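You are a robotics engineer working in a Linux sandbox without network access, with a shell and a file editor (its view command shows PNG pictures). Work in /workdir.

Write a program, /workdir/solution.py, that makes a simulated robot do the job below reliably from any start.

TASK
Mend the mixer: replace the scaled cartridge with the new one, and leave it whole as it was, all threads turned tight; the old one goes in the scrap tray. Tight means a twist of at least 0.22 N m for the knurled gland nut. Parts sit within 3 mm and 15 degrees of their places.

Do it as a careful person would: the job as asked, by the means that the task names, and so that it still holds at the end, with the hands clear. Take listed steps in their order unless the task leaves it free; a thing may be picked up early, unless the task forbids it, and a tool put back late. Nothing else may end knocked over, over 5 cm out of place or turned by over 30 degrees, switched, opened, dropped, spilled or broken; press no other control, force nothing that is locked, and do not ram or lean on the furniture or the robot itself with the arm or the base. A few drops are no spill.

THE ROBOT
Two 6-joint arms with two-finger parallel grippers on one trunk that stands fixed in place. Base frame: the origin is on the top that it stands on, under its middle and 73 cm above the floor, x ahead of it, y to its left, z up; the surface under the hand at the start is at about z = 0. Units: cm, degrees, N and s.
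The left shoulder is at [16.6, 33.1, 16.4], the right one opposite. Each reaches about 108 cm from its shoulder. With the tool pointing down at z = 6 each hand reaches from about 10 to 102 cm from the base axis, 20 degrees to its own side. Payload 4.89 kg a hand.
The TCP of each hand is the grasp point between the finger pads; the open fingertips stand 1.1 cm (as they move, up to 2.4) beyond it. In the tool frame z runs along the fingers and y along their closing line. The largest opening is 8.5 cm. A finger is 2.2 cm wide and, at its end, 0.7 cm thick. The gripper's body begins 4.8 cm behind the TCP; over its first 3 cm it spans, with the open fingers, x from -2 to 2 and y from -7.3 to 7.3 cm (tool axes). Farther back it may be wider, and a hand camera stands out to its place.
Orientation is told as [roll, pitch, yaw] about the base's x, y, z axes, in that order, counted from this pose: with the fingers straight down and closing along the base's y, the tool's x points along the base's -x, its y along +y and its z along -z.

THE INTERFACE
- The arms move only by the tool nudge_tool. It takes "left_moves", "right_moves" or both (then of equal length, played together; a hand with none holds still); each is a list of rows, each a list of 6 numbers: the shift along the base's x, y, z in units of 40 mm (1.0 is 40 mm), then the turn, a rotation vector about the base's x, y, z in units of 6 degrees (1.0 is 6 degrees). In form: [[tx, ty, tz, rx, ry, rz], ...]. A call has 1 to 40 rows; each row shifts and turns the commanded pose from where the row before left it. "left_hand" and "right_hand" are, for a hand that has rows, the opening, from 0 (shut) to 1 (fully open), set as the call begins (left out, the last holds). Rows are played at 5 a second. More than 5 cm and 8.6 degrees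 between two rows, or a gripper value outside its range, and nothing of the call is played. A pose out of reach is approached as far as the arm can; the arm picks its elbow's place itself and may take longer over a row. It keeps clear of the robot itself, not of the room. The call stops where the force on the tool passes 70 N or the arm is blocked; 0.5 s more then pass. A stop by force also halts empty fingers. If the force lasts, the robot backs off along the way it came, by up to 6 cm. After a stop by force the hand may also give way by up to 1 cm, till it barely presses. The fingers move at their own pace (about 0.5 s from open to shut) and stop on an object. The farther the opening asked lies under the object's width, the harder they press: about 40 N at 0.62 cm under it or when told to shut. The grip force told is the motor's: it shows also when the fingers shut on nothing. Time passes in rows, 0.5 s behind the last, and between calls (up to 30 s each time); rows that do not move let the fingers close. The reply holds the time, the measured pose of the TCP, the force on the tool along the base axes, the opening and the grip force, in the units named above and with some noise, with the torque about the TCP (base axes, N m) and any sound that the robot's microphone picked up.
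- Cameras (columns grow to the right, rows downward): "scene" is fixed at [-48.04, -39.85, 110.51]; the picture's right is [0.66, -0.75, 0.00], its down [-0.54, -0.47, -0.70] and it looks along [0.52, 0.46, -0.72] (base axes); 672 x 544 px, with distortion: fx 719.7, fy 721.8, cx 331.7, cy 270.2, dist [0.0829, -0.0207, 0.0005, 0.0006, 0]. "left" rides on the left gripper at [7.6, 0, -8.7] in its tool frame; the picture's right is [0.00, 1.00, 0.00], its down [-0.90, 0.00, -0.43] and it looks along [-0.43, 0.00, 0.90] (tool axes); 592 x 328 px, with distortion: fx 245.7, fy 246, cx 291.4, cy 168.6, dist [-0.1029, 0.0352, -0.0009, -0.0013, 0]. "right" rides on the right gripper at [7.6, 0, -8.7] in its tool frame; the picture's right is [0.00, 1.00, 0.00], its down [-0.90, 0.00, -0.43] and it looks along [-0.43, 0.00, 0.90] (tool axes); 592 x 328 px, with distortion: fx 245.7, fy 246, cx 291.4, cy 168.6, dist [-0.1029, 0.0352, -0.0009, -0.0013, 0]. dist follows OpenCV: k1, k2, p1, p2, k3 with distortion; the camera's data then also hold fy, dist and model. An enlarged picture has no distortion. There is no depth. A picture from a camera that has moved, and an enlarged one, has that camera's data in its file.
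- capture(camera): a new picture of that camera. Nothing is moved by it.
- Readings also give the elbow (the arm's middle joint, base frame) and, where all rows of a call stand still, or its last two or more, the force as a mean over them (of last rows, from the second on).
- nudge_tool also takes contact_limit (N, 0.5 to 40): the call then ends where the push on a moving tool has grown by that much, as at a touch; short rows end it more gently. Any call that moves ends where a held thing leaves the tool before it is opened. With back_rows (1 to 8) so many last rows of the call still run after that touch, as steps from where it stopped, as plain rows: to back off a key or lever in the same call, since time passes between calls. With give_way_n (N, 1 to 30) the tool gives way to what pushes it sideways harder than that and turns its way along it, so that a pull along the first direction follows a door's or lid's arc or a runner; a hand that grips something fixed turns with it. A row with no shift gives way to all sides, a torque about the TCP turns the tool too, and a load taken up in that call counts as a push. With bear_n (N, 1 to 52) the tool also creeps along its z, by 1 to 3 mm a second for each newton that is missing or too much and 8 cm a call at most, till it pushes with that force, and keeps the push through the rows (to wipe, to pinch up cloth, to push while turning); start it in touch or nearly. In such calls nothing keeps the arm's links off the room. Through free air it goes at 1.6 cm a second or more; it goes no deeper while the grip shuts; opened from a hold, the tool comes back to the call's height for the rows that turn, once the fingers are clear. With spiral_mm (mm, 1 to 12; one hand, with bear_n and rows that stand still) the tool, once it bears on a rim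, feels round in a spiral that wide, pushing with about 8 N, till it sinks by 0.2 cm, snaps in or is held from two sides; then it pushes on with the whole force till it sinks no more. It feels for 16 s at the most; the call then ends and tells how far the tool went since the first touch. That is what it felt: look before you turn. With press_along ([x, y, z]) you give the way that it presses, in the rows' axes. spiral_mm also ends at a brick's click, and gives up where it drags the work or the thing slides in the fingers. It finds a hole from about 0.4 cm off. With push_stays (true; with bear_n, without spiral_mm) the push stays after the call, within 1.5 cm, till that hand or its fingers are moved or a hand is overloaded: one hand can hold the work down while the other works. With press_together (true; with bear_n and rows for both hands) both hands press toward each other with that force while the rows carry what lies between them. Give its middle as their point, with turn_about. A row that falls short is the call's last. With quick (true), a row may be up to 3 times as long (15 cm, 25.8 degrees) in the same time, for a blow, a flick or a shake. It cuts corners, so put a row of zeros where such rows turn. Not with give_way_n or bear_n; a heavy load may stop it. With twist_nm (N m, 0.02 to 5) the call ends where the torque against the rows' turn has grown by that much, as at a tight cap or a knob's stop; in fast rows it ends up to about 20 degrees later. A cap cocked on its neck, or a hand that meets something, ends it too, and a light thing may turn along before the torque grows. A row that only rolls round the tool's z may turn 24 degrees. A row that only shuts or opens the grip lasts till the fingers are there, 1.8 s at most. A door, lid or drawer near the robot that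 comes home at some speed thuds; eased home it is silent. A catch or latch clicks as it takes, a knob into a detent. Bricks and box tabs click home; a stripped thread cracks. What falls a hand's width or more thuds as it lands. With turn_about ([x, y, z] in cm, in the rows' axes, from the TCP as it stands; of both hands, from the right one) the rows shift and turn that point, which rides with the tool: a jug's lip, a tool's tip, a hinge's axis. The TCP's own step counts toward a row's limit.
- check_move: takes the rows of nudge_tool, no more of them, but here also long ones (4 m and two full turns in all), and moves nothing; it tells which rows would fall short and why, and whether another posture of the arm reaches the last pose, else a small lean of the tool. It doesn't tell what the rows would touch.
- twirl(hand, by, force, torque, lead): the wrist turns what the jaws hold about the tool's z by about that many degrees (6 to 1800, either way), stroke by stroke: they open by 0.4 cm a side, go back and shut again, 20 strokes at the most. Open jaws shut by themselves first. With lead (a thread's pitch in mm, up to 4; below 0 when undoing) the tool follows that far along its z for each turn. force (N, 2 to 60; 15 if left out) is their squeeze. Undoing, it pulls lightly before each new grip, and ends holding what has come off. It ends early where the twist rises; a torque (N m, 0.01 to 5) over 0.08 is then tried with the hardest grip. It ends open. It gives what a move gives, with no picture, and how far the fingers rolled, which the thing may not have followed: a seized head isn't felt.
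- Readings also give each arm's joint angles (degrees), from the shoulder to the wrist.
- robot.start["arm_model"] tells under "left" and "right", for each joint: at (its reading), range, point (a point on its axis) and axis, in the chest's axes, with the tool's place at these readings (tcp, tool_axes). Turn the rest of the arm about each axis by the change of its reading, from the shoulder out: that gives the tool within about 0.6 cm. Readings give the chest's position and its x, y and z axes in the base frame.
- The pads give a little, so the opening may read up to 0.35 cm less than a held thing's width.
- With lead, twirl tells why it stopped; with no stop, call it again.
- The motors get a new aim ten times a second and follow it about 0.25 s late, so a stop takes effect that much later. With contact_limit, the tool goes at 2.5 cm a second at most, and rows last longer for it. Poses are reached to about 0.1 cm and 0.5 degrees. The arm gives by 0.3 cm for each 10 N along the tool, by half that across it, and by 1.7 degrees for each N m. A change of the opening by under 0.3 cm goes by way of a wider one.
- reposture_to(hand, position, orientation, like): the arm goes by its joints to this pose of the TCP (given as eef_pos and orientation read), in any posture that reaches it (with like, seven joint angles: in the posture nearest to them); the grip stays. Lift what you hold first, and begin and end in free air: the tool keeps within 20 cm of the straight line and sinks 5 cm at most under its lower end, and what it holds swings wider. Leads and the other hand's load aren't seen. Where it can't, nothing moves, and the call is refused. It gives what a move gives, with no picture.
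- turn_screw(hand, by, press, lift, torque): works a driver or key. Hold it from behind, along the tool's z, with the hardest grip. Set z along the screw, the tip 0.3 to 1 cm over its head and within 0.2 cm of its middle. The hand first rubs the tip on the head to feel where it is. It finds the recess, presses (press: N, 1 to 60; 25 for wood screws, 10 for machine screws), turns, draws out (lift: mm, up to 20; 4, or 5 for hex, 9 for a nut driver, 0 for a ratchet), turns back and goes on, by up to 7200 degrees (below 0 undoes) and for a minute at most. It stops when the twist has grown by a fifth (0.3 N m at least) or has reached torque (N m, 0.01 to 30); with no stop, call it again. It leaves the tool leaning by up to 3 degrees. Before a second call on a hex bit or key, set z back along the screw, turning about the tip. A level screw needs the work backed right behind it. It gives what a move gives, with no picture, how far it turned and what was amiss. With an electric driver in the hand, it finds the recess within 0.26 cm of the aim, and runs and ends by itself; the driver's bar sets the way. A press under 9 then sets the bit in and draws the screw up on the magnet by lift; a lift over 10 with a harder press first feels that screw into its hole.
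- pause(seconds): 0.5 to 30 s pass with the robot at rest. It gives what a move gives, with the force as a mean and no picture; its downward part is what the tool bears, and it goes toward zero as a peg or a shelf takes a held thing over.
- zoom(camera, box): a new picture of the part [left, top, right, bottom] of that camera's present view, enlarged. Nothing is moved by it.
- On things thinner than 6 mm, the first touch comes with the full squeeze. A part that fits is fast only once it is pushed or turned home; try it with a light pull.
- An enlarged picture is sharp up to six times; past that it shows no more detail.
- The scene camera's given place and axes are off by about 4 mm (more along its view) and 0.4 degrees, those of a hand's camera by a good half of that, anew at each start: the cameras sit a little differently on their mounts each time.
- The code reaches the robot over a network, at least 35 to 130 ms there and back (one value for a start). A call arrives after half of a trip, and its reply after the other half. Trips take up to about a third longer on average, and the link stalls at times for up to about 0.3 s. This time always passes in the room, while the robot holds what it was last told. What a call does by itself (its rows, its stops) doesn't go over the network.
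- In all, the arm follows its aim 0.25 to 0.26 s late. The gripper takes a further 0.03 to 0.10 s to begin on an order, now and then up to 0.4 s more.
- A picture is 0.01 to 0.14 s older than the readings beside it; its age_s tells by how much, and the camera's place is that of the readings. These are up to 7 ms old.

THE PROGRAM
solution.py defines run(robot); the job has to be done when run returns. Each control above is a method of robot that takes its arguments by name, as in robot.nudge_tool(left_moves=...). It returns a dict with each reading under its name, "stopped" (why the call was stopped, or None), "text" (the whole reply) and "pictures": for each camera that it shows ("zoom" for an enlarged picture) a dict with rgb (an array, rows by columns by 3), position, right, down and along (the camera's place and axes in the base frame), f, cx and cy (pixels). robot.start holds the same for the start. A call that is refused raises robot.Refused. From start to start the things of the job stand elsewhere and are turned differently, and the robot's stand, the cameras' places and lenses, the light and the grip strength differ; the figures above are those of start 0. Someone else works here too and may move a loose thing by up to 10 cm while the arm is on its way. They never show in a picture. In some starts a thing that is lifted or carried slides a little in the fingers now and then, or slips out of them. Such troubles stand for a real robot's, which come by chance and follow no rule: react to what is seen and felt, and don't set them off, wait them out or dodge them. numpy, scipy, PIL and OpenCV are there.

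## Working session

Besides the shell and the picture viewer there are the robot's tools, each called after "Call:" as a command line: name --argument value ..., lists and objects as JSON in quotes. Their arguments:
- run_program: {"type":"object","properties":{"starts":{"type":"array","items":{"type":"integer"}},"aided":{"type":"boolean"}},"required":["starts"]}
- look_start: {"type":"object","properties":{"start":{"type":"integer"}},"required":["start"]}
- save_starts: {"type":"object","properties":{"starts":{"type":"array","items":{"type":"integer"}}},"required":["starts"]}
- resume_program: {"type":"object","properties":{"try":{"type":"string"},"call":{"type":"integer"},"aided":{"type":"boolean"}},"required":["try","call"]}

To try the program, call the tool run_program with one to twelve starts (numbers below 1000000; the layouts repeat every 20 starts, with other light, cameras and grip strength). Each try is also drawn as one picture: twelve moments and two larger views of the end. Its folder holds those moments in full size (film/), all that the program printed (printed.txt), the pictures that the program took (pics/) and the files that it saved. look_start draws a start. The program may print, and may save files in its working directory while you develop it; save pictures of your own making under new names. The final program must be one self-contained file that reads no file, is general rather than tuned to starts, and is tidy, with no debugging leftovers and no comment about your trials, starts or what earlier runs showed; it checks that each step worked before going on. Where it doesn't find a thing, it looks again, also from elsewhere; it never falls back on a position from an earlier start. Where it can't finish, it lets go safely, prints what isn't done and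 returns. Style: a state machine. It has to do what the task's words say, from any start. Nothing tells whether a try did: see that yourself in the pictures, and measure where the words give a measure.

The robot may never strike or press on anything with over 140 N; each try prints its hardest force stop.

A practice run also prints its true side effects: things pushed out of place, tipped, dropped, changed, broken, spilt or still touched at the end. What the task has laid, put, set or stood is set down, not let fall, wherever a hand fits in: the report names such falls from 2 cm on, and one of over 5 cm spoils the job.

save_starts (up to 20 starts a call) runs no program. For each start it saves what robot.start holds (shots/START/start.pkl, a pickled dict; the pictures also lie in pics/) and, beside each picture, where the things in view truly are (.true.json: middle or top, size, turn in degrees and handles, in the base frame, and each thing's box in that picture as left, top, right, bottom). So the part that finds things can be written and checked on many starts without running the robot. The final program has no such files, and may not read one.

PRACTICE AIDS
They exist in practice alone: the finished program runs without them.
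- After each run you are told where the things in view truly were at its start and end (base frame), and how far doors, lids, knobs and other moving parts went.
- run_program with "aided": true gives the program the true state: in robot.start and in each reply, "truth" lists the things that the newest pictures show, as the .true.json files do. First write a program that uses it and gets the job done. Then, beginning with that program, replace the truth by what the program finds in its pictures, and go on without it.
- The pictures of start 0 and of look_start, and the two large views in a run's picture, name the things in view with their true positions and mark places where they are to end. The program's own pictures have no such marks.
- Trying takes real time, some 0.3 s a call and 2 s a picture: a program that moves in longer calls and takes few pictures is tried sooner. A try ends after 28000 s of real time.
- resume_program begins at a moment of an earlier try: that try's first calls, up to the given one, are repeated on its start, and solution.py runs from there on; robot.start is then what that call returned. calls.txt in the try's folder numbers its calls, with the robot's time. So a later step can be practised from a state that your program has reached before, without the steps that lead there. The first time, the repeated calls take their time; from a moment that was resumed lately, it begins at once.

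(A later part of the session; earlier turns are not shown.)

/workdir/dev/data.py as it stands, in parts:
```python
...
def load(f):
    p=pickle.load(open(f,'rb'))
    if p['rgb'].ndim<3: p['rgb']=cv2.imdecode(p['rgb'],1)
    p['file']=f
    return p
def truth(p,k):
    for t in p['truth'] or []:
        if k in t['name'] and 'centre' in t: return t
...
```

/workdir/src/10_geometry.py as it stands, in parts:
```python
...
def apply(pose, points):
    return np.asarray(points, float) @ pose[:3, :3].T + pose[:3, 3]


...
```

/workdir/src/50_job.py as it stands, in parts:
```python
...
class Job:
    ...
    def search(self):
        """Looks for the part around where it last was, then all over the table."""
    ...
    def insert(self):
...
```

```bash
cd /workdir; cat runs/021_start3/printed.txt | cut -c1-1200; cat runs/021_start11/printed.txt | cut -c1-1200; cat runs/022_start2/printed.txt | cut -c1-1500
```

```text
[99] gripped -90.0
[139] loosen 1.0/-89:-0.05~0.07 2.0/-88:-0.02~0.07 3.0/-87:-0.06~0.08 4.0/-86:0.02~0.11 5.1/-85:-0.01~0.11 6.1/-84:-0.04~0.10 7.1/-83:-0.03~0.09 8.1/-82:-0.09~0.04 ['pop'] 4.02 32.2
[179] loosen 4.0/-78:-0.02~0.04 7.9/-74:-0.01~0.04 11.9/-70:-0.02~0.01 15.8/-67:-0.01~0.05 19.8/-62:0.00~0.03 23.9/-58:-0.02~0.02 27.7/-54:-0.06~0.03 31.9/-50:-0.01~0.04 ['pop'] 4.02 33.1
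[219] tighten -4.0/-54:0.00~0.03 -7.8/-58:-0.02~0.03 -11.9/-62:-0.03~0.04 -15.7/-66:0.01~0.02 -19.6/-70:0.01~0.02 -23.7/-74:0.00~0.02 -27.7/-78:-0.00~0.02 -31.7/-82:0.08~0.05 ['pop'] 4.02 32.6
[369] tighten -2.1/-84:0.07~0.03 -4.0/-86:0.05~0.05 -6.1/-88:0.05~0.10 -8.1/-89:0.14~0.10 -10.0/-91:0.15~0.04 -12.0/-93:0.18~0.10 -13.8/-94:0.19~0.11 -15.9/-96:0.27~0.13 -17.9/-98:0.30~0.09 -19.8/-99:0.32~0.11 -21.8/-99:0.31~0.11 -23.8/-100:0.29~0.11 -25.8/-100:0.26~0.11 -28.1/-100:0.21~0.10 -30.3/-100:0.18~0.10 -32.1/-100:0.14~0.07 -34.3/-100:0.06~0.12 -36.5/-100:-0.00~0.09 -38.2/-100:-0.05~0.11 -40.4/-100:0.06~0.09 -42.0/-100:0.20~0.17 -43.8/-101:0.34~0.09 -45.7/-101:0.37~0.12 -47.9/-101:0.29~0.12 -49.9/-101:0.28~0.09 -51.8/-102:0.23~0.11 -54.1/-102:0.17~0.12 -56.2/-102:0.06~0.11 -58.2/-102:0.10~0.10 -60.2/-102:0.11~0.12 ['pop'] 4.06 33.1
[469] loosen 1.8/-102:-0.20~0.06 3.6/-101:-0.22~0.08 5.7/-101:-0.20~0.09 7.6/-101:-0.14~0.09 9.9/-101:-0.12~0.09 11.9/-101:-0.13~0.08 14.2/-100:-0.06~0.13 16.1/-100:0.05~0.07 18.0/-100:-0.16~0.11 19.7/-100:-0.28~0.14 21.5/-99:-0.33~0.17 23.8/-97:-0.26~0.16 25.6/-95:-0.22~0.11 27.8/-93:-0.19~0.06 29.6/-91:-0.17~0.08 31.8/-89:-0.13~0.05 33.7/-87:-0.13~0.07 35.7/-85:-0.12~0.06 37.9/-82:-0.03~0.04 39.9/-80:-0.04~0.06 ['pop'] 4.03 32.6
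[471] Gave up: probe over.
[471] Not done: gland nut standing on the table; pressure ring standing on the table; scaled cartridge in the scrap tray; new cartridge fitted to the mixer; pressure ring fitted to the mixer; gland nut fitted to the mixer; dome fitted to the mixer; lever fitted to the mixer.
[471] t 452.6 real 998 extra: 
[102] gripped -90.0
[142] loosen 1.1/-89:-0.13~0.10 2.0/-88:-0.10~0.06 3.1/-87:-0.12~0.10 4.2/-86:-0.12~0.06 5.1/-85:-0.08~0.09 6.0/-84:-0.08~0.04 6.9/-84:-0.05~0.03 8.2/-82:-0.06~0.05 ['pop'] 4.02 29.6
[182] loosen 3.8/-78:-0.04~0.01 8.1/-74:-0.01~0.04 11.9/-70:0.01~0.05 16.2/-66:-0.03~0.03 20.0/-62:0.00~0.02 24.1/-58:-0.03~0.02 28.2/-54:0.02~0.01 32.0/-50:0.01~0.03 ['pop'] 4.02 29.8
[222] tighten -3.8/-54:0.01~0.02 -7.9/-58:0.02~0.04 -12.0/-62:0.01~0.03 -15.8/-66:-0.01~0.02 -20.0/-70:0.01~0.04 -23.8/-74:0.02~0.04 -27.6/-78:0.00~0.04 -31.6/-81:0.02~0.04 ['pop'] 4.02 29.6
[372] tighten -2.2/-84:0.03~0.11 -4.1/-85:0.07~0.06 -6.2/-87:0.05~0.12 -8.2/-89:-0.01~0.17 -10.2/-91:0.23~0.05 -12.1/-93:0.21~0.18 -14.0/-94:0.26~0.13 -16.1/-96:0.14~0.11 -17.9/-98:0.36~0.16 -19.9/-99:0.42~0.14 -21.9/-99:0.32~0.10 -23.9/-100:0.29~0.09 -25.9/-100:0.21~0.11 -28.0/-100:0.14~0.03 -30.1/-100:0.20~0.10 -32.1/-100:0.15~0.09 -34.3/-100:0.07~0.14 -36.5/-100:-0.00~0.09 -38.5/-100:0.01~0.13 -40.3/-100:0.05~0.13 -42.1/-100:0.20~0.14 -43.7/-101:0.32~0.10 -45.8/-101:0.33~0.10 -48.0/-101:0.31~0.08 -49.9/-101:0.24~0.06 -52.2/-102:0.20~0.10 -54.3/-102:0.16~0.11 -56.3/-102:0.14~0.09 -58.3/-102:0.09~0.07 -60.2/-102:0.12~0.10 ['pop'] 4.08 29.4
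[472] loosen 1.7/-101:-0.26~0.12 3.5/-101:-0.21~0.11 5.8/-101:-0.14~0.06 7.7/-101:-0.19~0.11 9.6/-100:-0.15~0.07 11.6/-100:-0.10~0.07 13.8/-100:-0.00~0.09 16.0/-100:0.04~0.05 17.7/-100:-0.11~0.08 19.6/-100:-0.26~0.14 21.5/-99:-0.35~0.17 23.6/-97:-0.30~0.13 25.7/-95:-0.25~0.14 27.4/-93:-0.19~0.07 29.5/-91:-0.11~0.06 31.6/-89:-0.15~0.05 33.8/-87:-0.12~0.08 35.9/-84:-0.11~0.04 37.9/-82:0.00~0.07 39.8/-80:-0.06~0.01 ['pop'] 4.03 29.8
[474] Gave up: probe over.
[474] Not done: gland nut standing on the table; pressure ring standing on the table; scaled cartridge in the scrap tray; new cartridge fitted to the mixer; pressure ring fitted to the mixer; gland nut fitted to the mixer; dome fitted to the mixer; lever fitted to the mixer.
[474] t 423.4 real 906 extra: 
[518] Done: the mixer is whole with its new cartridge, and the scaled one is in the tray.
[518] t 674.8 real 1259 extra: reco:lever-tab#57 sear:lever-tab#60 ap gr sear:lever-tab#75 ap gr li se appr:lever-tab#104 grip:lever-tab#111 li se re ch appr:lever-tab#127 grip:lever-tab#134 lift:lever-tab#137 set_:lever-tab#140 re ch reco:nut-tab#213 sear:nut-tab#216 reco:ring-tab#234 sear:ring-tab#237 reco:ring-mix#304 sear:ring-mix#307 ap gr li in reco:lever-mix#461 sear:lever-mix#464 ap gr li ap gr li in re ch
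```

```bash
cd /workdir; for s in 1 2 4 6 8 9 10 13; do echo == $s; tail -3 runs/022_start$s/printed.txt | cut -c1-600; grep -E 'o=\[[-0-9.]+, [-0-9.]+' runs/022_start$s/log.txt | python3 -c "
import sys,re,numpy as np
from scipy.spatial.transform import Rotation as R
last=None
for l in sys.stdin:
    m=re.search(r'p=(\[.*?\]) o=(\[.*?\])',l); p,o=eval(m.group(1)),eval(m.group(2))
    z=R.from_euler('xyz',o,degrees=True).apply([0,0,1]); t=np.degrees(np.arccos(z[2]))
    if t>45 and p[2]<5 and (last is None or np.hypot(p[0]-last[0],p[1]-last[1])>1): print('  ',l.split()[0],p,o); last=p
"; grep -c '   check' runs/022_start$s/log.txt; done; grep '   check' runs/022_start8/log.txt | sed -E 's/[0-9.]+ (cm|deg)/N/g; s/rows? [0-9]+( to [0-9]+)?/row/g' | sort | uniq -c | sort -rn | head
```

```text
== 1
[2250] Gave up: step SEARCH failed 10 times.
[2250] Not done: pressure ring standing on the table; scaled cartridge in the scrap tray; new cartridge fitted to the mixer; pressure ring fitted to the mixer; gland nut fitted to the mixer; dome fitted to the mixer; lever fitted to the mixer.
[2250] t 842.9 real 2247 extra: reco:lever-tab#58 sear:lever-tab#61 ap gr li se reco:nut-tab#1131 sear:nut-tab#1134 ap gr li se ap gr li se re ch reco:ring-tab#1883 sear:ring-tab#1886 sear:ring-tab#1922 sear:ring-tab#1959 sear:ring-tab#1995 sear:ring-tab#2031 sear:ring-tab#2067 sear:ring-tab#2103 sear:ring-tab#2140 sear:ring-tab#2178 sear:ring-tab#2211
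   1063 [33.01, -17.74, 4.13] [0.1, 58.6, -89.4]
   1859 [11.97, -17.95, 4.26] [-0.3, 60.7, 179.5]
1677
== 2
[518] Done: the mixer is whole with its new cartridge, and the scaled one is in the tray.
[518] t 674.8 real 1259 extra: reco:lever-tab#57 sear:lever-tab#60 ap gr sear:lever-tab#75 ap gr li se appr:lever-tab#104 grip:lever-tab#111 li se re ch appr:lever-tab#127 grip:lever-tab#134 lift:lever-tab#137 set_:lever-tab#140 re ch reco:nut-tab#213 sear:nut-tab#216 reco:ring-tab#234 sear:ring-tab#237 reco:ring-mix#304 sear:ring-mix#307 ap gr li in reco:lever-mix#461 sear:lever-mix#464 ap gr li ap gr li in re ch
   99 [34.97, 4.82, 3.87] [-0.5, 59.6, -90.2]
   486 [35.91, 5.49, 4.03] [0.3, 59.3, -88.3]
0
== 4
[1088] Done: the mixer is whole with its new cartridge, and the scaled one is in the tray.
[1088] t 745.2 real 1667 extra: reco:nut-tab#131 sear:nut-tab#134 reco:ring-tab#152 sear:ring-tab#155 reco:scaled-tra#174 sear:scaled-tra#177 ap gr li se sear:dome-mix#387 ap reco:dome-mix#403 sear:dome-mix#406 ap gr li reco:dome-mix#421 sear:dome-mix#424 appr:dome-mix#429 gr li appr:dome-mix#661 grip:dome-mix#668 lift:dome-mix#671 se re ch appr:dome-mix#1014 grip:dome-mix#1021 lift:dome-mix#1024 re ch reco:lever-mix#1056 sear:lever-mix#1059 ap gr li in
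   656 [24.1, 26.17, 4.86] [-0.3, 60.2, 179.9]
   1009 [23.22, 27.05, 4.39] [0.0, 60.2, -179.6]
540
== 6
[250] Gave up: step APPROACH failed 10 times.
[250] Not done: lever standing on the table; dome standing on the table; gland nut standing on the table; pressure ring standing on the table; scaled cartridge in the scrap tray; new cartridge fitted to the mixer; pressure ring fitted to the mixer; gland nut fitted to the mixer; dome fitted to the mixer; lever fitted to the mixer.
[250] t 328.2 real 514 extra: reco:lever-tab#58 sear:lever-tab#61 ap sear:lever-tab#95 ap sear:lever-tab#113 appr:lever-tab#129 sear:lever-tab#129 appr:lever-tab#142 sear:lever-tab#146 appr:lever-tab#151 sear:lever-tab#155 appr:lever-tab#174 sear:lever-tab#178 appr:lever-tab#194 sear:lever-tab#198 appr:lever-tab#211 sear:lever-tab#217 appr:lever-tab#233 sear:lever-tab#233
40
== 8
[1796] Gave up: step APPROACH failed 10 times.
[1796] Not done: new cartridge fitted to the mixer; pressure ring fitted to the mixer; gland nut fitted to the mixer; dome fitted to the mixer; lever fitted to the mixer.
[1796] t 766.6 real 1977 extra: reco:ring-tab#149 sear:ring-tab#152 ap gr li se reco:new-mix#218 sear:new-mix#221 ap gr li ap sear:new-mix#1576 appr:new-mix#1603 sear:new-mix#1603 appr:new-mix#1630 sear:new-mix#1630 appr:new-mix#1658 sear:new-mix#1658 appr:new-mix#1687 sear:new-mix#1687 sear:new-mix#1712 appr:new-mix#1735 sear:new-mix#1735 appr:new-mix#1755 sear:new-mix#1755 appr:new-mix#1775 sear:new-mix#1775
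1427
== 9
[427] Done: the mixer is whole with its new cartridge, and the scaled one is in the tray.
[427] t 508.3 real 999 extra: reco:dome-tab#81 sear:dome-tab#84 reco:nut-mix#265 sear:nut-mix#268 ap gr li in
20
== 10
[711] Gave up: step SEARCH failed 10 times.
[711] Not done: pressure ring fitted to the mixer; gland nut fitted to the mixer; dome fitted to the mixer; lever fitted to the mixer.
[711] t 854.0 real 1528 extra: reco:lever-tab#60 sear:lever-tab#63 ap sear:lever-tab#76 ap sear:lever-tab#89 appr:lever-tab#96 sear:lever-tab#96 appr:lever-tab#105 sear:lever-tab#105 reco:dome-tab#134 sear:dome-tab#137 ap gr li se ap gr li se re ch appr:dome-tab#186 grip:dome-tab#193 lift:dome-tab#196 set_:dome-tab#199 re ch appr:dome-tab#209 grip:dome-tab#216 lift:dome-tab#219 set_:dome-tab#222 rele:dome-tab#229 chec:dome-tab#231 ap reco:new-mix#345 sear:new-mix#348 ap gr li appr:new-mix#381 gr li se re ch appr:new-mix#406 grip:new-mix#413 lift:new-mix#416 in re ch reco:ring-mix#447 sear:ring
   158 [33.9, -10.81, 4.9] [0.4, 60.0, -89.8]
15
== 13
[525] Done: the mixer is whole with its new cartridge, and the scaled one is in the tray.
[525] t 671.3 real 1326 extra: reco:nut-tab#128 sear:nut-tab#131 reco:new-mix#195 sear:new-mix#198 ap gr li ap gr li se re ch appr:new-mix#264 grip:new-mix#271 lift:new-mix#274 in re ch ap sear:dome-mix#468 ap
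15
    326    check right hand would fall short: row, 5, 6, 7 (row: joint 3 at its end (1 is at the shoulder); short by N and Nrees; no clear posture reaches the la
    117    check right hand would fall short: row, 5, 6, 7, 8, 9 (row: joint 3 at its end (1 is at the shoulder); short by N and Nrees; no clear posture reaches t
     87    check right hand would fall short: row, 7, 8 (row: the arm would meet the other arm; short by N and Nrees; no clear posture reaches the last pose from
     85    check right hand would fall short: row, 6, 7, 8 (row: the arm would meet the other arm; short by N and Nrees; no clear posture reaches the last pose f
     81    check right hand would fall short: row, 6, 7, 8, 9 (row: joint 3 at its end (1 is at the shoulder); short by N and Nrees; no clear posture reaches th
     77    check right hand would fall short: row, 6, 7, 8, 9, 10 (row: the arm would meet the other arm; short by N and Nrees; no clear posture reaches the last 
     69    check right hand would fall short: row, 6, 7, 8, 9 (row: joint 3 at its end (1 is at the shoulder); short by N and Nrees; no clear posture reaches the
     68    check right hand would fall short: row, 6, 7, 8 (row: the arm would meet the other arm; short by N and Nrees; no clear posture reaches the last pose fr
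     66    check right hand would fall short: row, 6, 7, 8, 9, 10 (row: joint 3 at its end (1 is at the shoulder); short by N and Nrees; no clear posture reaches 
     66    check right hand would fall short: row, 5, 6, 7 (row: the arm is stretched; short by N and Nrees; no clear posture reaches the last pose from here)<string>:7: RuntimeWarning: invalid value encountered in arccos
<string>:7: RuntimeWarning: invalid value encountered in arccos
```

```bash
cd /workdir; python3 -c "
import pickle,glob
d=pickle.load(open(sorted(glob.glob('shots/*/start.pkl'))[0],'rb'))
import pprint; pprint.pprint(d['arm_model'],width=200); print(d['text'][:600])
"; ls shots
```

```text
{'left': {'at': [-49.87, -10.13, 0.0, 96.74, 86.61, 90.0, -49.87],
          'axis': [[0.0, 0.0, -1.0], [-0.7646, 0.6445, 0.0], [0.0, 0.0, 0.0], [-0.7646, 0.6445, 0.0], [0.7646, -0.6445, 0.0], [0.6445, 0.7646, -0.0001], [0.0, 0.0001, 1.0]],
          'point': [[6.0, 42.0, 0.0], [16.55, 33.11, 0.0], [16.55, 33.11, 0.0], [1.72, 35.84, 41.84], [26.94, 65.76, 44.16], [36.65, 57.57, 44.16], [43.09, 65.22, 34.16]],
          'range': [[-170.0, 170.0], [-95.0, 112.0], [0.0, 0.0], [2.0, 164.0], [-66.0, 273.0], [-170.0, 170.0], [-175.0, 175.0]],
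          'slides': [False, False, False, False, False, False, False],
          'tcp': [43.09, 65.21, 19.95],
          'tool_axes': [[-1.0, 0.0, 0.0], [0.0, 1.0, -0.0001], [0.0, -0.0001, -1.0]]},
 'right': {'at': [40.21, 6.74, 0.0, 85.27, 92.05, 89.99, 40.22],
           'axis': [[0.0, 0.0, 1.0], [-0.6456, 0.7637, 0.0], [0.0, 0.0, 0.0], [-0.6456, 0.7637, 0.0], [0.6456, -0.7637, 0.0], [-0.7637, -0.6456, -0.0006], [0.0004, 0.0005, -1.0]],
           'point': [[6.0, -42.0, 0.0], [-2.91, -31.46, 0.0], [-2.91, -31.46, 0.0], [9.36, -38.25, 42.21], [39.27, -12.95, 40.83], [31.07, -3.25, 40.83], [38.71, 3.21, 30.84]],
           'range': [[-170.0, 170.0], [-95.0, 112.0], [0.0, 0.0], [2.0, 164.0], [-66.0, 273.0], [-170.0, 170.0], [-175.0, 175.0]],
           'slides': [False, False, False, False, False, False, False],
           'tcp': [38.72, 3.21, 16.64],
           'tool_axes': [[-1.0, 0.0001, -0.0004], [0.0001, 1.0, 0.0005], [0.0004, 0.0005, -1.0]]}}
t: 0.0
left_eef_pos: [43.09, 65.2, 36.37]
left_orientation: [0.0, 0.0, 0.0]
left_contact_force: [-0.2, -0.5, -1.1]
left_ft_torque: [0.01, -0.02, 0.0]
left_width: 8.53
left_gripper_force: 0.1
left_joint angles: [-49.9, -10.1, 0.0, 96.7, 86.6, 90.0, -49.9]
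left_elbow: [1.63, 35.94, 58.34]
right_eef_pos: [38.72, 3.21, 33.02]
right_orientation: [0.0, 0.0, 0.0]
right_contact_force: [-0.4, 0.5, 0.4]
right_ft_torque: [0.0, 0.01, 0.0]
right_width: 8.52
right_gripper_force: 0.0
right_joint angles: [40.2, 6.7, 0.0, 85.3, 92.0, 90.0, 40.2]
right_elbow: [9.21, -38.18, 58.63]
chest position: [-0.01, -0.0, 
0
1
10
11
12
13
14
15
16
17
18
19
2
3
4
5
6
7
8
9
```

```bash
cd /workdir; python3 - <<'E'
import sys; sys.path.insert(0,'dev')
from data import *
last=None
for f in sorted(glob.glob('runs/022_start2/*.pkl')):
    p=load(f); t=truth(p,'tray')
    if t:
        c=(tuple(t['centre']),t['yaw'])
        if c!=last: print(f,c); last=c
E
grep -n "" runs/022_start2/log.txt | sed -n 60,150p | cut -c1-175
```

```text
runs/022_start2/014_survey_new-tab.pkl ((18.8, 4.2, 1.3), 100.0)
runs/022_start2/063_search_lever-tab.pkl ((18.1, 3.8, 1.3), 94.0)
runs/022_start2/467_search_lever-mix.pkl ((16.8, 3.7, 1.3), 89.0)
60:## SET_DOWN lever-tab 1 t 65.9
61:57 nudge {moves: 2, hand: 0.42} t=67.2 p=[34.19, 14.5, 15.98] o=[0.2, 0.1, 0.0] F=[0.0, -0.4, -0.7] T=-0.03 w=3.52 gf=0.1 
62:## FORCED DROP lever [34.19 14.5  15.98]
63:## RECOVER lever-tab 1 t 67.2
64:58 nudge {moves: 1, hand: 0.54} t=68.2 p=[34.19, 14.51, 15.99] o=[0.1, 0.1, 0.0] F=[0.6, 0.6, -0.7] T=-0.01 w=4.62 gf=0.1 
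65:59 nudge {moves: 1} t=69.0 p=[34.19, 14.51, 15.99] o=[0.1, 0.1, 0.0] F=[0.4, 0.2, 0.3] T=0.0 w=4.62 gf=0.1 
66:60 pause {seconds: 2} t=71.5 p=[34.19, 14.51, 15.99] o=[0.1, 0.1, 0.0] F=[0.3, 0.9, 0.4] T=0.0 w=4.62 gf=0.1 
67:## SEARCH lever-tab 1 t 71.5
68:62 nudge {moves: 2, hand: 1.0} t=72.6 p=[34.24, 14.22, 23.97] o=[0.2, 0.0, 0.0] F=[-0.3, 0.8, -0.7] T=-0.02 w=8.51 gf=0.0 
69:63 capture search_lever-tab
70:64 zoom search_lever-tab
71:##    find_resting lever 0.77 foot [27.87 -5.54  2.14] tilt 180 yaw 121 | err [ 0.18  0.11 -0.03] tilt 180 dyaw -178 (1.6s)
72:## APPROACH lever-tab 2 t 72.6
73:66 nudge {moves: 7, hand: 1.0} t=76.4 p=[28.11, -7.91, 15.89] o=[-0.1, -30.4, 31.6] F=[1.5, 0.2, -0.8] T=-0.04 w=8.51 gf=0.1 
74:67 nudge {moves: 3} t=77.6 p=[28.15, -7.71, 9.17] o=[-0.3, -30.1, 31.5] F=[-0.1, -0.1, 0.4] T=0.03 w=8.51 gf=0.2 
75:68 zoom approach_lever-tab
76:##    refit lever 0.73 foot [27.66 -5.66  2.14] tilt 180 yaw 117 | err [-0.17 -0.08 -0.03] tilt 180 dyaw 178 (0.2s)
77:69 nudge {moves: 5, hand: 0.99} t=79.4 p=[27.9, -7.87, 5.56] o=[-0.3, -29.9, 26.7] F=[0.3, 0.3, 0.9] T=0.02 w=8.51 gf=0.0 
78:70 zoom approach_lever-tab
79:##    refit lever 0.63 foot [27.67 -5.68  2.14] tilt 180 yaw 115 | err [-0.21 -0.12 -0.03] tilt 180 dyaw 176 (0.2s)
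80:## GRIP lever-tab 2 t 79.4
81:71 nudge {moves: 1, hand: 0.99} t=80.5 p=[27.84, -7.83, 5.57] o=[-0.3, -29.9, 25.2] F=[-0.4, 0.7, -0.6] T=-0.02 w=8.51 gf=0.0 
82:72 nudge {moves: 12, contact_limit: 6} t=83.5 p=[27.91, -7.77, 2.25] o=[-0.3, -29.9, 25.2] F=[-0.6, 0.6, -0.7] T=-0.02 w=8.51 gf=0.0 
83:73 nudge {moves: 1, hand: 0.0} t=85.0 p=[27.8, -7.83, 2.62] o=[0.0, -30.3, 25.1] F=[-3.2, -2.9, 12.9] T=-0.01 w=2.57 gf=40.2 
84:74 nudge {moves: 1, hand: 0.99} t=87.0 p=[27.78, -7.83, 2.6] o=[0.0, -30.1, 25.1] F=[0.3, 0.4, -0.9] T=0.04 w=8.48 gf=0.1 
85:75 nudge {moves: 6} t=88.8 p=[27.82, -7.84, 8.18] o=[0.0, -30.1, 25.1] F=[0.0, 0.5, 0.7] T=0.03 w=8.48 gf=0.1 
86:## SEARCH lever-tab 2 t 88.8
87:77 nudge {moves: 4} t=90.3 p=[27.93, -7.85, 15.99] o=[0.0, -30.1, 25.1] F=[0.4, 0.3, 0.1] T=0.03 w=8.48 gf=0.0 
88:78 nudge {moves: 8, hand: 1.0} t=92.4 p=[27.63, -5.69, 24.01] o=[-0.2, -0.1, 65.1] F=[-0.4, 0.3, -0.4] T=-0.02 w=8.48 gf=0.1 
89:79 capture search_lever-tab
90:80 zoom search_lever-tab
91:##    find_resting lever 0.84 foot [29.24 -7.13  2.14] tilt 180 yaw 142 | err [ 0.06  0.08 -0.03] tilt 180 dyaw -178 (1.8s)
92:81 zoom search_lever-tab
93:##    find_resting lever 0.84 foot [29.24 -7.14  2.14] tilt 180 yaw 142 | err [ 0.06  0.07 -0.03] tilt 180 dyaw -178 (2.0s)
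94:82 zoom search_lever-tab
95:##    find_resting lever 0.54 foot [-1.06 -0.87  2.14] tilt 180 yaw 17 | err [-33.61   6.98  -0.03] tilt 180 dyaw 57 (1.8s)
96:## APPROACH lever-tab 3 t 92.4
97:84 nudge {moves: 5, hand: 1.0} t=100.2 p=[30.35, -8.82, 15.92] o=[0.1, -29.9, 51.7] F=[-0.3, 0.8, -0.4] T=0.0 w=8.48 gf=0.1 
98:85 nudge {moves: 3} t=101.4 p=[30.35, -8.79, 9.21] o=[0.0, -30.1, 51.7] F=[1.3, 1.1, -1.1] T=0.01 w=8.48 gf=0.0 
99:86 zoom approach_lever-tab
100:##    refit lever 0.72 foot [29.19 -7.26  2.14] tilt 180 yaw 138 | err [-0.07 -0.14 -0.03] tilt 180 dyaw 178 (0.1s)
101:87 nudge {moves: 5, hand: 0.99} t=103.2 p=[30.16, -9.03, 5.52] o=[0.1, -30.0, 48.1] F=[0.6, -0.1, -0.1] T=0.03 w=8.48 gf=0.2 
102:88 zoom approach_lever-tab
103:##    refit lever 0.68 foot [29.19 -7.23  2.14] tilt 180 yaw 137 | err [-0.09 -0.15 -0.03] tilt 180 dyaw 177 (0.2s)
104:## GRIP lever-tab 3 t 103.2
105:89 nudge {moves: 1, hand: 0.99} t=104.2 p=[30.14, -9.02, 5.49] o=[0.1, -30.1, 46.8] F=[0.9, 0.1, -0.3] T=0.04 w=8.48 gf=0.0 
106:90 nudge {moves: 12, contact_limit: 6} t=107.2 p=[30.17, -8.94, 2.2] o=[0.1, -30.0, 46.8] F=[0.1, -0.4, 0.7] T=0.01 w=8.48 gf=0.1 
107:91 nudge {moves: 1, hand: 0.0} t=108.6 p=[30.19, -9.04, 2.21] o=[0.1, -30.1, 46.8] F=[-0.7, -0.7, 0.0] T=-0.03 w=6.48 gf=41.1 
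108:## LIFT lever-tab 2 t 108.6
109:92 nudge {moves: 5} t=110.2 p=[30.17, -9.01, 3.7] o=[0.1, -30.0, 46.8] F=[0.2, -0.6, -0.6] T=-0.02 w=6.48 gf=41.1 
110:93 nudge {moves: 9} t=112.6 p=[30.13, -9.05, 16.07] o=[0.1, -30.0, 46.8] F=[0.4, -0.3, -1.6] T=-0.01 w=6.48 gf=40.5 
111:94 zoom lift_lever-tab
112:##    find_in_hand lever 0.54 foot [29.17 -7.25 15.98] tilt 179 yaw 136 | err [-0.15 -0.18 -0.01] tilt 179 dyaw 176 (0.1s)
113:## SET_DOWN lever-tab 2 t 112.6
114:96 nudge {moves: 24} t=118.4 p=[34.91, 4.95, 16.07] o=[-0.5, 59.7, -89.7] F=[0.4, 0.2, -0.1] T=0.0 w=6.44 gf=39.8 
115:97 capture set_down_lever-tab
116:98 zoom set_down_lever-tab
117:##    find_in_hand lever 0.55 foot [36.84  5.07 15.4 ] tilt 90 yaw 0 | err [0.   0.03 0.32] tilt 90 dyaw 95 (0.1s)
118:99 nudge {moves: 9} t=121.2 p=[34.97, 4.82, 3.87] o=[-0.5, 59.6, -90.2] F=[0.0, -0.1, -0.4] T=-0.01 w=6.44 gf=39.5 
119:100 nudge {moves: 5, contact_limit: 5} t=122.8 p=[34.89, 4.91, 2.55] o=[-0.5, 59.6, -90.1] F=[-0.5, 0.1, -0.1] T=-0.01 w=6.44 gf=39.7 
120:101 nudge {moves: 18, contact_limit: 4} t=124.7 p=[34.92, 4.91, 2.07] o=[-0.4, 59.7, -90.0] F=[0.0, 0.6, 0.7] T=0.0 w=6.44 gf=39.9 stopped in row 7 (right hand): CONTACT
121:## RELEASE lever-tab 1 t 124.7
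122:102 nudge {moves: 1, hand: 0.99} t=125.7 p=[34.92, 4.91, 2.06] o=[-0.4, 59.7, -90.0] F=[-0.1, -0.3, 1.2] T=-0.01 w=8.51 gf=0.0 
123:103 nudge {moves: 4} t=127.1 p=[34.91, 4.88, 8.08] o=[-0.4, 59.7, -90.1] F=[-0.3, 0.0, 0.2] T=0.01 w=8.51 gf=0.2 
124:## CHECK lever-tab 1 t 127.1
125:104 zoom check_lever-tab
126:##    refit lever 0.68 foot [36.73  5.04  1.37] tilt 89 yaw -2 | err [0.04 0.07 0.16] tilt 90 dyaw 85 (0.2s)
127:## APPROACH lever-tab 4 t 127.1
128:106 nudge {moves: 4} t=128.8 p=[35.01, 4.86, 16.09] o=[-0.5, 59.7, -90.1] F=[0.5, -0.8, -0.2] T=-0.01 w=8.51 gf=0.0 
129:107 nudge {moves: 9, hand: 1.0} t=131.1 p=[34.86, 6.63, 15.99] o=[0.0, -0.2, -91.5] F=[-0.4, 0.4, 1.0] T=0.02 w=8.51 gf=0.0 
130:108 nudge {moves: 3} t=132.3 p=[34.89, 6.61, 8.89] o=[0.0, -0.1, -91.5] F=[-0.4, 0.4, 0.1] T=-0.01 w=8.51 gf=0.0 
131:109 zoom approach_lever-tab
132:##    refit lever 0.58 foot [36.75  5.06  1.38] tilt 89 yaw -0 | err [0.02 0.04 0.25] tilt 90 dyaw 87 (0.2s)
133:110 nudge {moves: 4, hand: 0.99} t=133.9 p=[34.87, 6.62, 6.14] o=[-0.1, -0.2, -90.5] F=[0.9, -0.5, 0.2] T=0.02 w=8.51 gf=0.1 
134:111 zoom approach_lever-tab
135:##    refit lever 0.58 foot [36.71  5.1   1.35] tilt 87 yaw -1 | err [0.01 0.1  0.02] tilt 90 dyaw 86 (0.1s)
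136:## GRIP lever-tab 4 t 133.9
137:112 nudge {moves: 1, hand: 0.99} t=135.0 p=[34.86, 6.61, 6.15] o=[-0.1, -0.2, -90.5] F=[0.0, -0.5, -0.4] T=-0.01 w=8.51 gf=0.0 
138:113 nudge {moves: 15, contact_limit: 6} t=138.6 p=[34.74, 6.61, 1.92] o=[-0.1, -0.2, -90.5] F=[-0.1, 0.2, -0.1] T=-0.03 w=8.51 gf=0.1 
139:114 nudge {moves: 1, hand: 0.0} t=140.0 p=[34.74, 6.61, 1.97] o=[0.0, -0.1, -90.5] F=[-0.4, 0.2, 2.6] T=0.0 w=6.51 gf=40.8 
140:## LIFT lever-tab 3 t 140.0
141:115 nudge {moves: 5} t=141.6 p=[34.88, 6.62, 3.4] o=[-0.1, -0.2, -90.5] F=[-0.7, 0.2, -1.3] T=0.0 w=6.51 gf=40.7 
142:116 nudge {moves: 9} t=144.0 p=[34.86, 6.57, 16.07] o=[-0.1, -0.2, -90.5] F=[0.8, -0.5, -1.3] T=0.0 w=6.51 gf=40.7 
143:117 zoom lift_lever-tab
144:##    find_in_hand lever 0.59 foot [36.82  5.05 15.42] tilt 87 yaw -0 | err [ 0.01  0.13 -0.01] tilt 90 dyaw 90 (0.1s)
145:## SET_DOWN lever-tab 3 t 144.0
146:119 nudge {moves: 13} t=147.5 p=[33.52, 3.93, 16.02] o=[0.0, 0.0, -0.6] F=[-0.2, 0.3, 0.1] T=0.0 w=6.51 gf=40.4 
147:120 capture set_down_lever-tab
148:121 zoom set_down_lever-tab
149:##    find_in_hand lever 0.55 foot [35.05  5.89 15.35] tilt 87 yaw 89 | err [-0.05 -0.01  0.02] tilt 90 dyaw 88 (0.2s)
150:122 nudge {moves: 8} t=150.1 p=[33.48, 3.94, 4.07] o=[0.0, -0.1, -0.2] F=[0.0, 0.1, 0.1] T=0.02 w=6.51 gf=40.5 
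```

```bash
cd /workdir; awk '/FORCED DROP lever/{p=1} /dome-tab/{if(p)exit} p' runs/022_start10/log.txt | cut -c1-190 | head -80; C=3 W=592 H=328 python3 dev/data.py '022_start10/06[0-9]*search*' '022_start2/079*' '022_start2/082*' '022_start10/45[01]*'
```

```text
## FORCED DROP lever [24.41  9.3  15.98]
## RECOVER lever-tab 1 t 77.9
61 nudge {moves: 1, hand: 0.54} t=78.9 p=[24.39, 9.34, 16.0] o=[-0.2, 0.0, 0.2] F=[0.7, -0.7, -0.1] T=-0.06 w=4.65 gf=0.1 
62 nudge {moves: 1} t=79.7 p=[24.39, 9.34, 15.99] o=[-0.2, 0.0, 0.2] F=[0.6, 0.0, 0.7] T=-0.01 w=4.65 gf=0.1 
63 pause {seconds: 2} t=82.3 p=[24.39, 9.34, 15.99] o=[-0.2, 0.0, 0.2] F=[-0.2, -0.2, 0.0] T=0.0 w=4.65 gf=0.1 
## SEARCH lever-tab 1 t 82.3
65 nudge {moves: 3, hand: 1.0} t=83.5 p=[24.34, 9.28, 24.01] o=[-0.1, 0.0, 0.2] F=[-0.1, 0.2, 0.2] T=-0.01 w=8.51 gf=0.1 
66 capture search_lever-tab
68 nudge {moves: 22, hand: 1.0} t=88.7 p=[24.35, 9.37, 24.05] o=[0.1, 0.0, 150.4] F=[-0.8, 0.3, -0.6] T=0.01 w=8.51 gf=0.0 
69 capture search_lever-tab
70 zoom search_lever-tab
##    find_resting lever 0.39 foot [21.07  9.91  2.18] tilt 93 yaw 174 | err [14.34  4.15  0.69] tilt 0 dyaw -52 (1.5s)
71 zoom search_lever-tab
##    find_resting lever 0.57 foot [29.91  3.97  1.34] tilt 91 yaw 93 | err [22.57 -2.4   0.07] tilt 0 dyaw -133 (1.4s)
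72 zoom search_lever-tab
##    find_resting lever 0.56 foot [7.09 3.01 0.  ] tilt 0 yaw -131 | err [-0.15 -0.03 -0.03] tilt 0 dyaw 3 (1.9s)
## APPROACH lever-tab 2 t 88.7
74 nudge {moves: 22, hand: 1.0} t=98.9 p=[31.73, 2.12, 16.15] o=[0.0, 0.0, 2.8] F=[1.0, 0.0, -1.0] T=-0.03 w=8.51 gf=0.1 
75 nudge {moves: 3} t=100.0 p=[31.67, 2.17, 9.05] o=[-0.1, 0.0, 3.0] F=[0.9, 0.5, 0.4] T=-0.01 w=8.51 gf=0.1 
76 zoom approach_lever-tab
##    refit lever 0.25 foot [30.16  3.83  1.41] tilt 95 yaw 91 | err [22.74 -2.56  0.  ] tilt 0 dyaw -135 (0.2s)
## SEARCH lever-tab 2 t 100.0
78 nudge {moves: 3} t=101.5 p=[31.65, 2.31, 16.11] o=[0.1, -0.1, 3.0] F=[-1.1, 0.4, 0.2] T=-0.01 w=8.51 gf=0.1 
79 nudge {moves: 6, hand: 1.0} t=103.3 p=[30.13, 3.98, 24.23] o=[-0.2, -0.2, 43.2] F=[0.3, -0.7, 0.7] T=0.0 w=8.51 gf=0.0 
80 capture search_lever-tab
82 nudge {moves: 16, hand: 1.0} t=107.2 p=[30.05, 3.97, 24.05] o=[0.0, -0.2, 153.0] F=[-0.5, 0.4, 0.3] T=0.02 w=8.51 gf=0.1 
83 capture search_lever-tab
84 zoom search_lever-tab
##    find_resting lever 0.64 foot [33.79  1.62  1.14] tilt 80 yaw -83 | err [24.01 -1.09 -0.14] tilt 0 dyaw 51 (1.7s)
85 zoom search_lever-tab
##    find_resting lever 0.51 foot [7.1  3.06 0.  ] tilt 0 yaw -130 | err [-0.15  0.03 -0.03] tilt 0 dyaw 4 (2.1s)
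## APPROACH lever-tab 3 t 107.2
87 nudge {moves: 22, hand: 1.0} t=116.4 p=[31.63, 3.35, 16.21] o=[0.0, -30.2, 5.0] F=[-0.5, 0.6, -0.9] T=0.04 w=8.51 gf=0.0 
88 nudge {moves: 3} t=117.5 p=[31.6, 3.47, 9.14] o=[-0.1, -30.1, 5.2] F=[-0.4, 0.7, 0.5] T=0.01 w=8.51 gf=0.0 
89 zoom approach_lever-tab
##    refit lever 0.26 foot [33.81  1.46  1.41] tilt 94 yaw -87 | err [24.14 -1.23 -0.18] tilt 0 dyaw 47 (0.2s)
## SEARCH lever-tab 3 t 117.5
91 nudge {moves: 7} t=119.8 p=[31.61, 3.37, 26.09] o=[0.0, -30.0, 5.3] F=[-0.6, 0.2, -0.6] T=-0.01 w=8.51 gf=0.0 
92 nudge {moves: 13, hand: 1.0} t=123.0 p=[33.79, 1.72, 26.08] o=[0.2, -0.2, 85.2] F=[-0.6, 0.0, 1.2] T=0.01 w=8.51 gf=0.2 
93 nudge {moves: 1} t=123.8 p=[33.71, 1.64, 24.18] o=[0.1, -0.2, 85.1] F=[0.0, -0.5, 0.3] T=0.0 w=8.51 gf=0.0 
94 capture search_lever-tab
95 zoom search_lever-tab
##    find_resting lever 0.64 foot [33.04  0.62  1.48] tilt 98 yaw -164 | err [26.66 -4.39  0.  ] tilt 0 dyaw -30 (1.5s)
96 zoom search_lever-tab
##    find_resting lever 0.53 foot [7.16 3.14 0.  ] tilt 0 yaw -130 | err [-0.11  0.12 -0.03] tilt 0 dyaw 4 (1.8s)
## APPROACH lever-tab 4 t 123.8
## SEARCH lever-tab 4 t 123.8
98 nudge {moves: 1} t=128.3 p=[33.72, 1.56, 26.16] o=[0.1, -0.2, 85.1] F=[-0.1, 0.3, 0.2] T=-0.01 w=8.51 gf=0.1 
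99 nudge {moves: 18, hand: 1.0} t=132.5 p=[33.13, 0.56, 26.17] o=[0.0, -0.1, -154.6] F=[0.5, -0.6, 0.4] T=0.02 w=8.51 gf=0.0 
100 nudge {moves: 1} t=133.2 p=[33.19, 0.63, 24.13] o=[0.1, -0.1, -154.8] F=[0.7, -0.3, 0.3] T=-0.02 w=8.51 gf=0.0 
101 capture search_lever-tab
102 zoom search_lever-tab
##    find_resting lever 0.42 foot [32.1   9.48  2.14] tilt 180 yaw 93 | err [23.71  3.05 -0.03] tilt 0 dyaw -133 (1.6s)
103 zoom search_lever-tab
##    find_resting lever 0.57 foot [31.52 11.07  1.76] tilt 70 yaw -86 | err [21.86  8.44  0.93] tilt 0 dyaw 48 (1.5s)
104 zoom search_lever-tab
##    find_resting lever 0.64 foot [52.19 -8.22  1.32] tilt 90 yaw 164 | err [ 45.1  -14.25  -0.52] tilt 0 dyaw -62 (1.6s)
105 zoom search_lever-tab
##    find_resting lever 0.71 foot [32.64 27.82  1.02] tilt 74 yaw 87 | err [23.   21.43 -0.05] tilt 0 dyaw -139 (1.8s)
## APPROACH lever-tab 5 t 133.2
## SEARCH lever-tab 5 t 133.2
107 nudge {moves: 1} t=141.2 p=[33.14, 0.57, 26.1] o=[0.0, -0.1, -154.8] F=[0.2, 0.3, -0.1] T=-0.01 w=8.51 gf=0.1 
108 nudge {moves: 29, hand: 1.0} t=147.6 p=[32.86, 27.94, 26.09] o=[-0.1, 0.0, 5.1] F=[0.5, 0.0, 0.3] T=0.01 w=8.51 gf=0.1 
109 nudge {moves: 1} t=148.3 p=[32.68, 27.86, 24.1] o=[-0.1, 0.0, 5.2] F=[-0.7, 0.0, 0.3] T=-0.02 w=8.51 gf=0.0 
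110 capture search_lever-tab
112 nudge {moves: 2, hand: 1.0} t=149.5 p=[32.68, 27.86, 24.23] o=[-0.1, 0.0, -5.0] F=[-0.4, 0.5, 0.3] T=0.03 w=8.51 gf=0.1 
113 capture search_lever-tab
115 nudge {moves: 13, hand: 1.0} t=152.9 p=[29.51, -14.12, 44.18] o=[0.3, -0.2, 80.1] F=[0.5, 0.4, 0.2] T=-0.01 w=8.51 gf=0.1 
116 capture search_lever-tab
117 zoom search_lever-tab
##    find_resting lever 0.72 foot [7.07 3.23 0.  ] tilt 0 yaw -132 | err [-0.12  0.15 -0.03] tilt 0 dyaw 2 (1.7s)
118 zoom search_lever-tab
##    find_resting lever 0.70 foot [7.   3.26 0.  ] tilt 0 yaw -132 | err [-0.2   0.19 -0.03] tilt 0 dyaw 2 (1.7s)
119 zoom search_lever-tab
##    find_resting lever 0.56 foot [ 14.18 -12.31   1.7 ] tilt 89 yaw 147 | err [  6.69 -18.74   0.29] tilt 0 dyaw -79 (2.2s)
```

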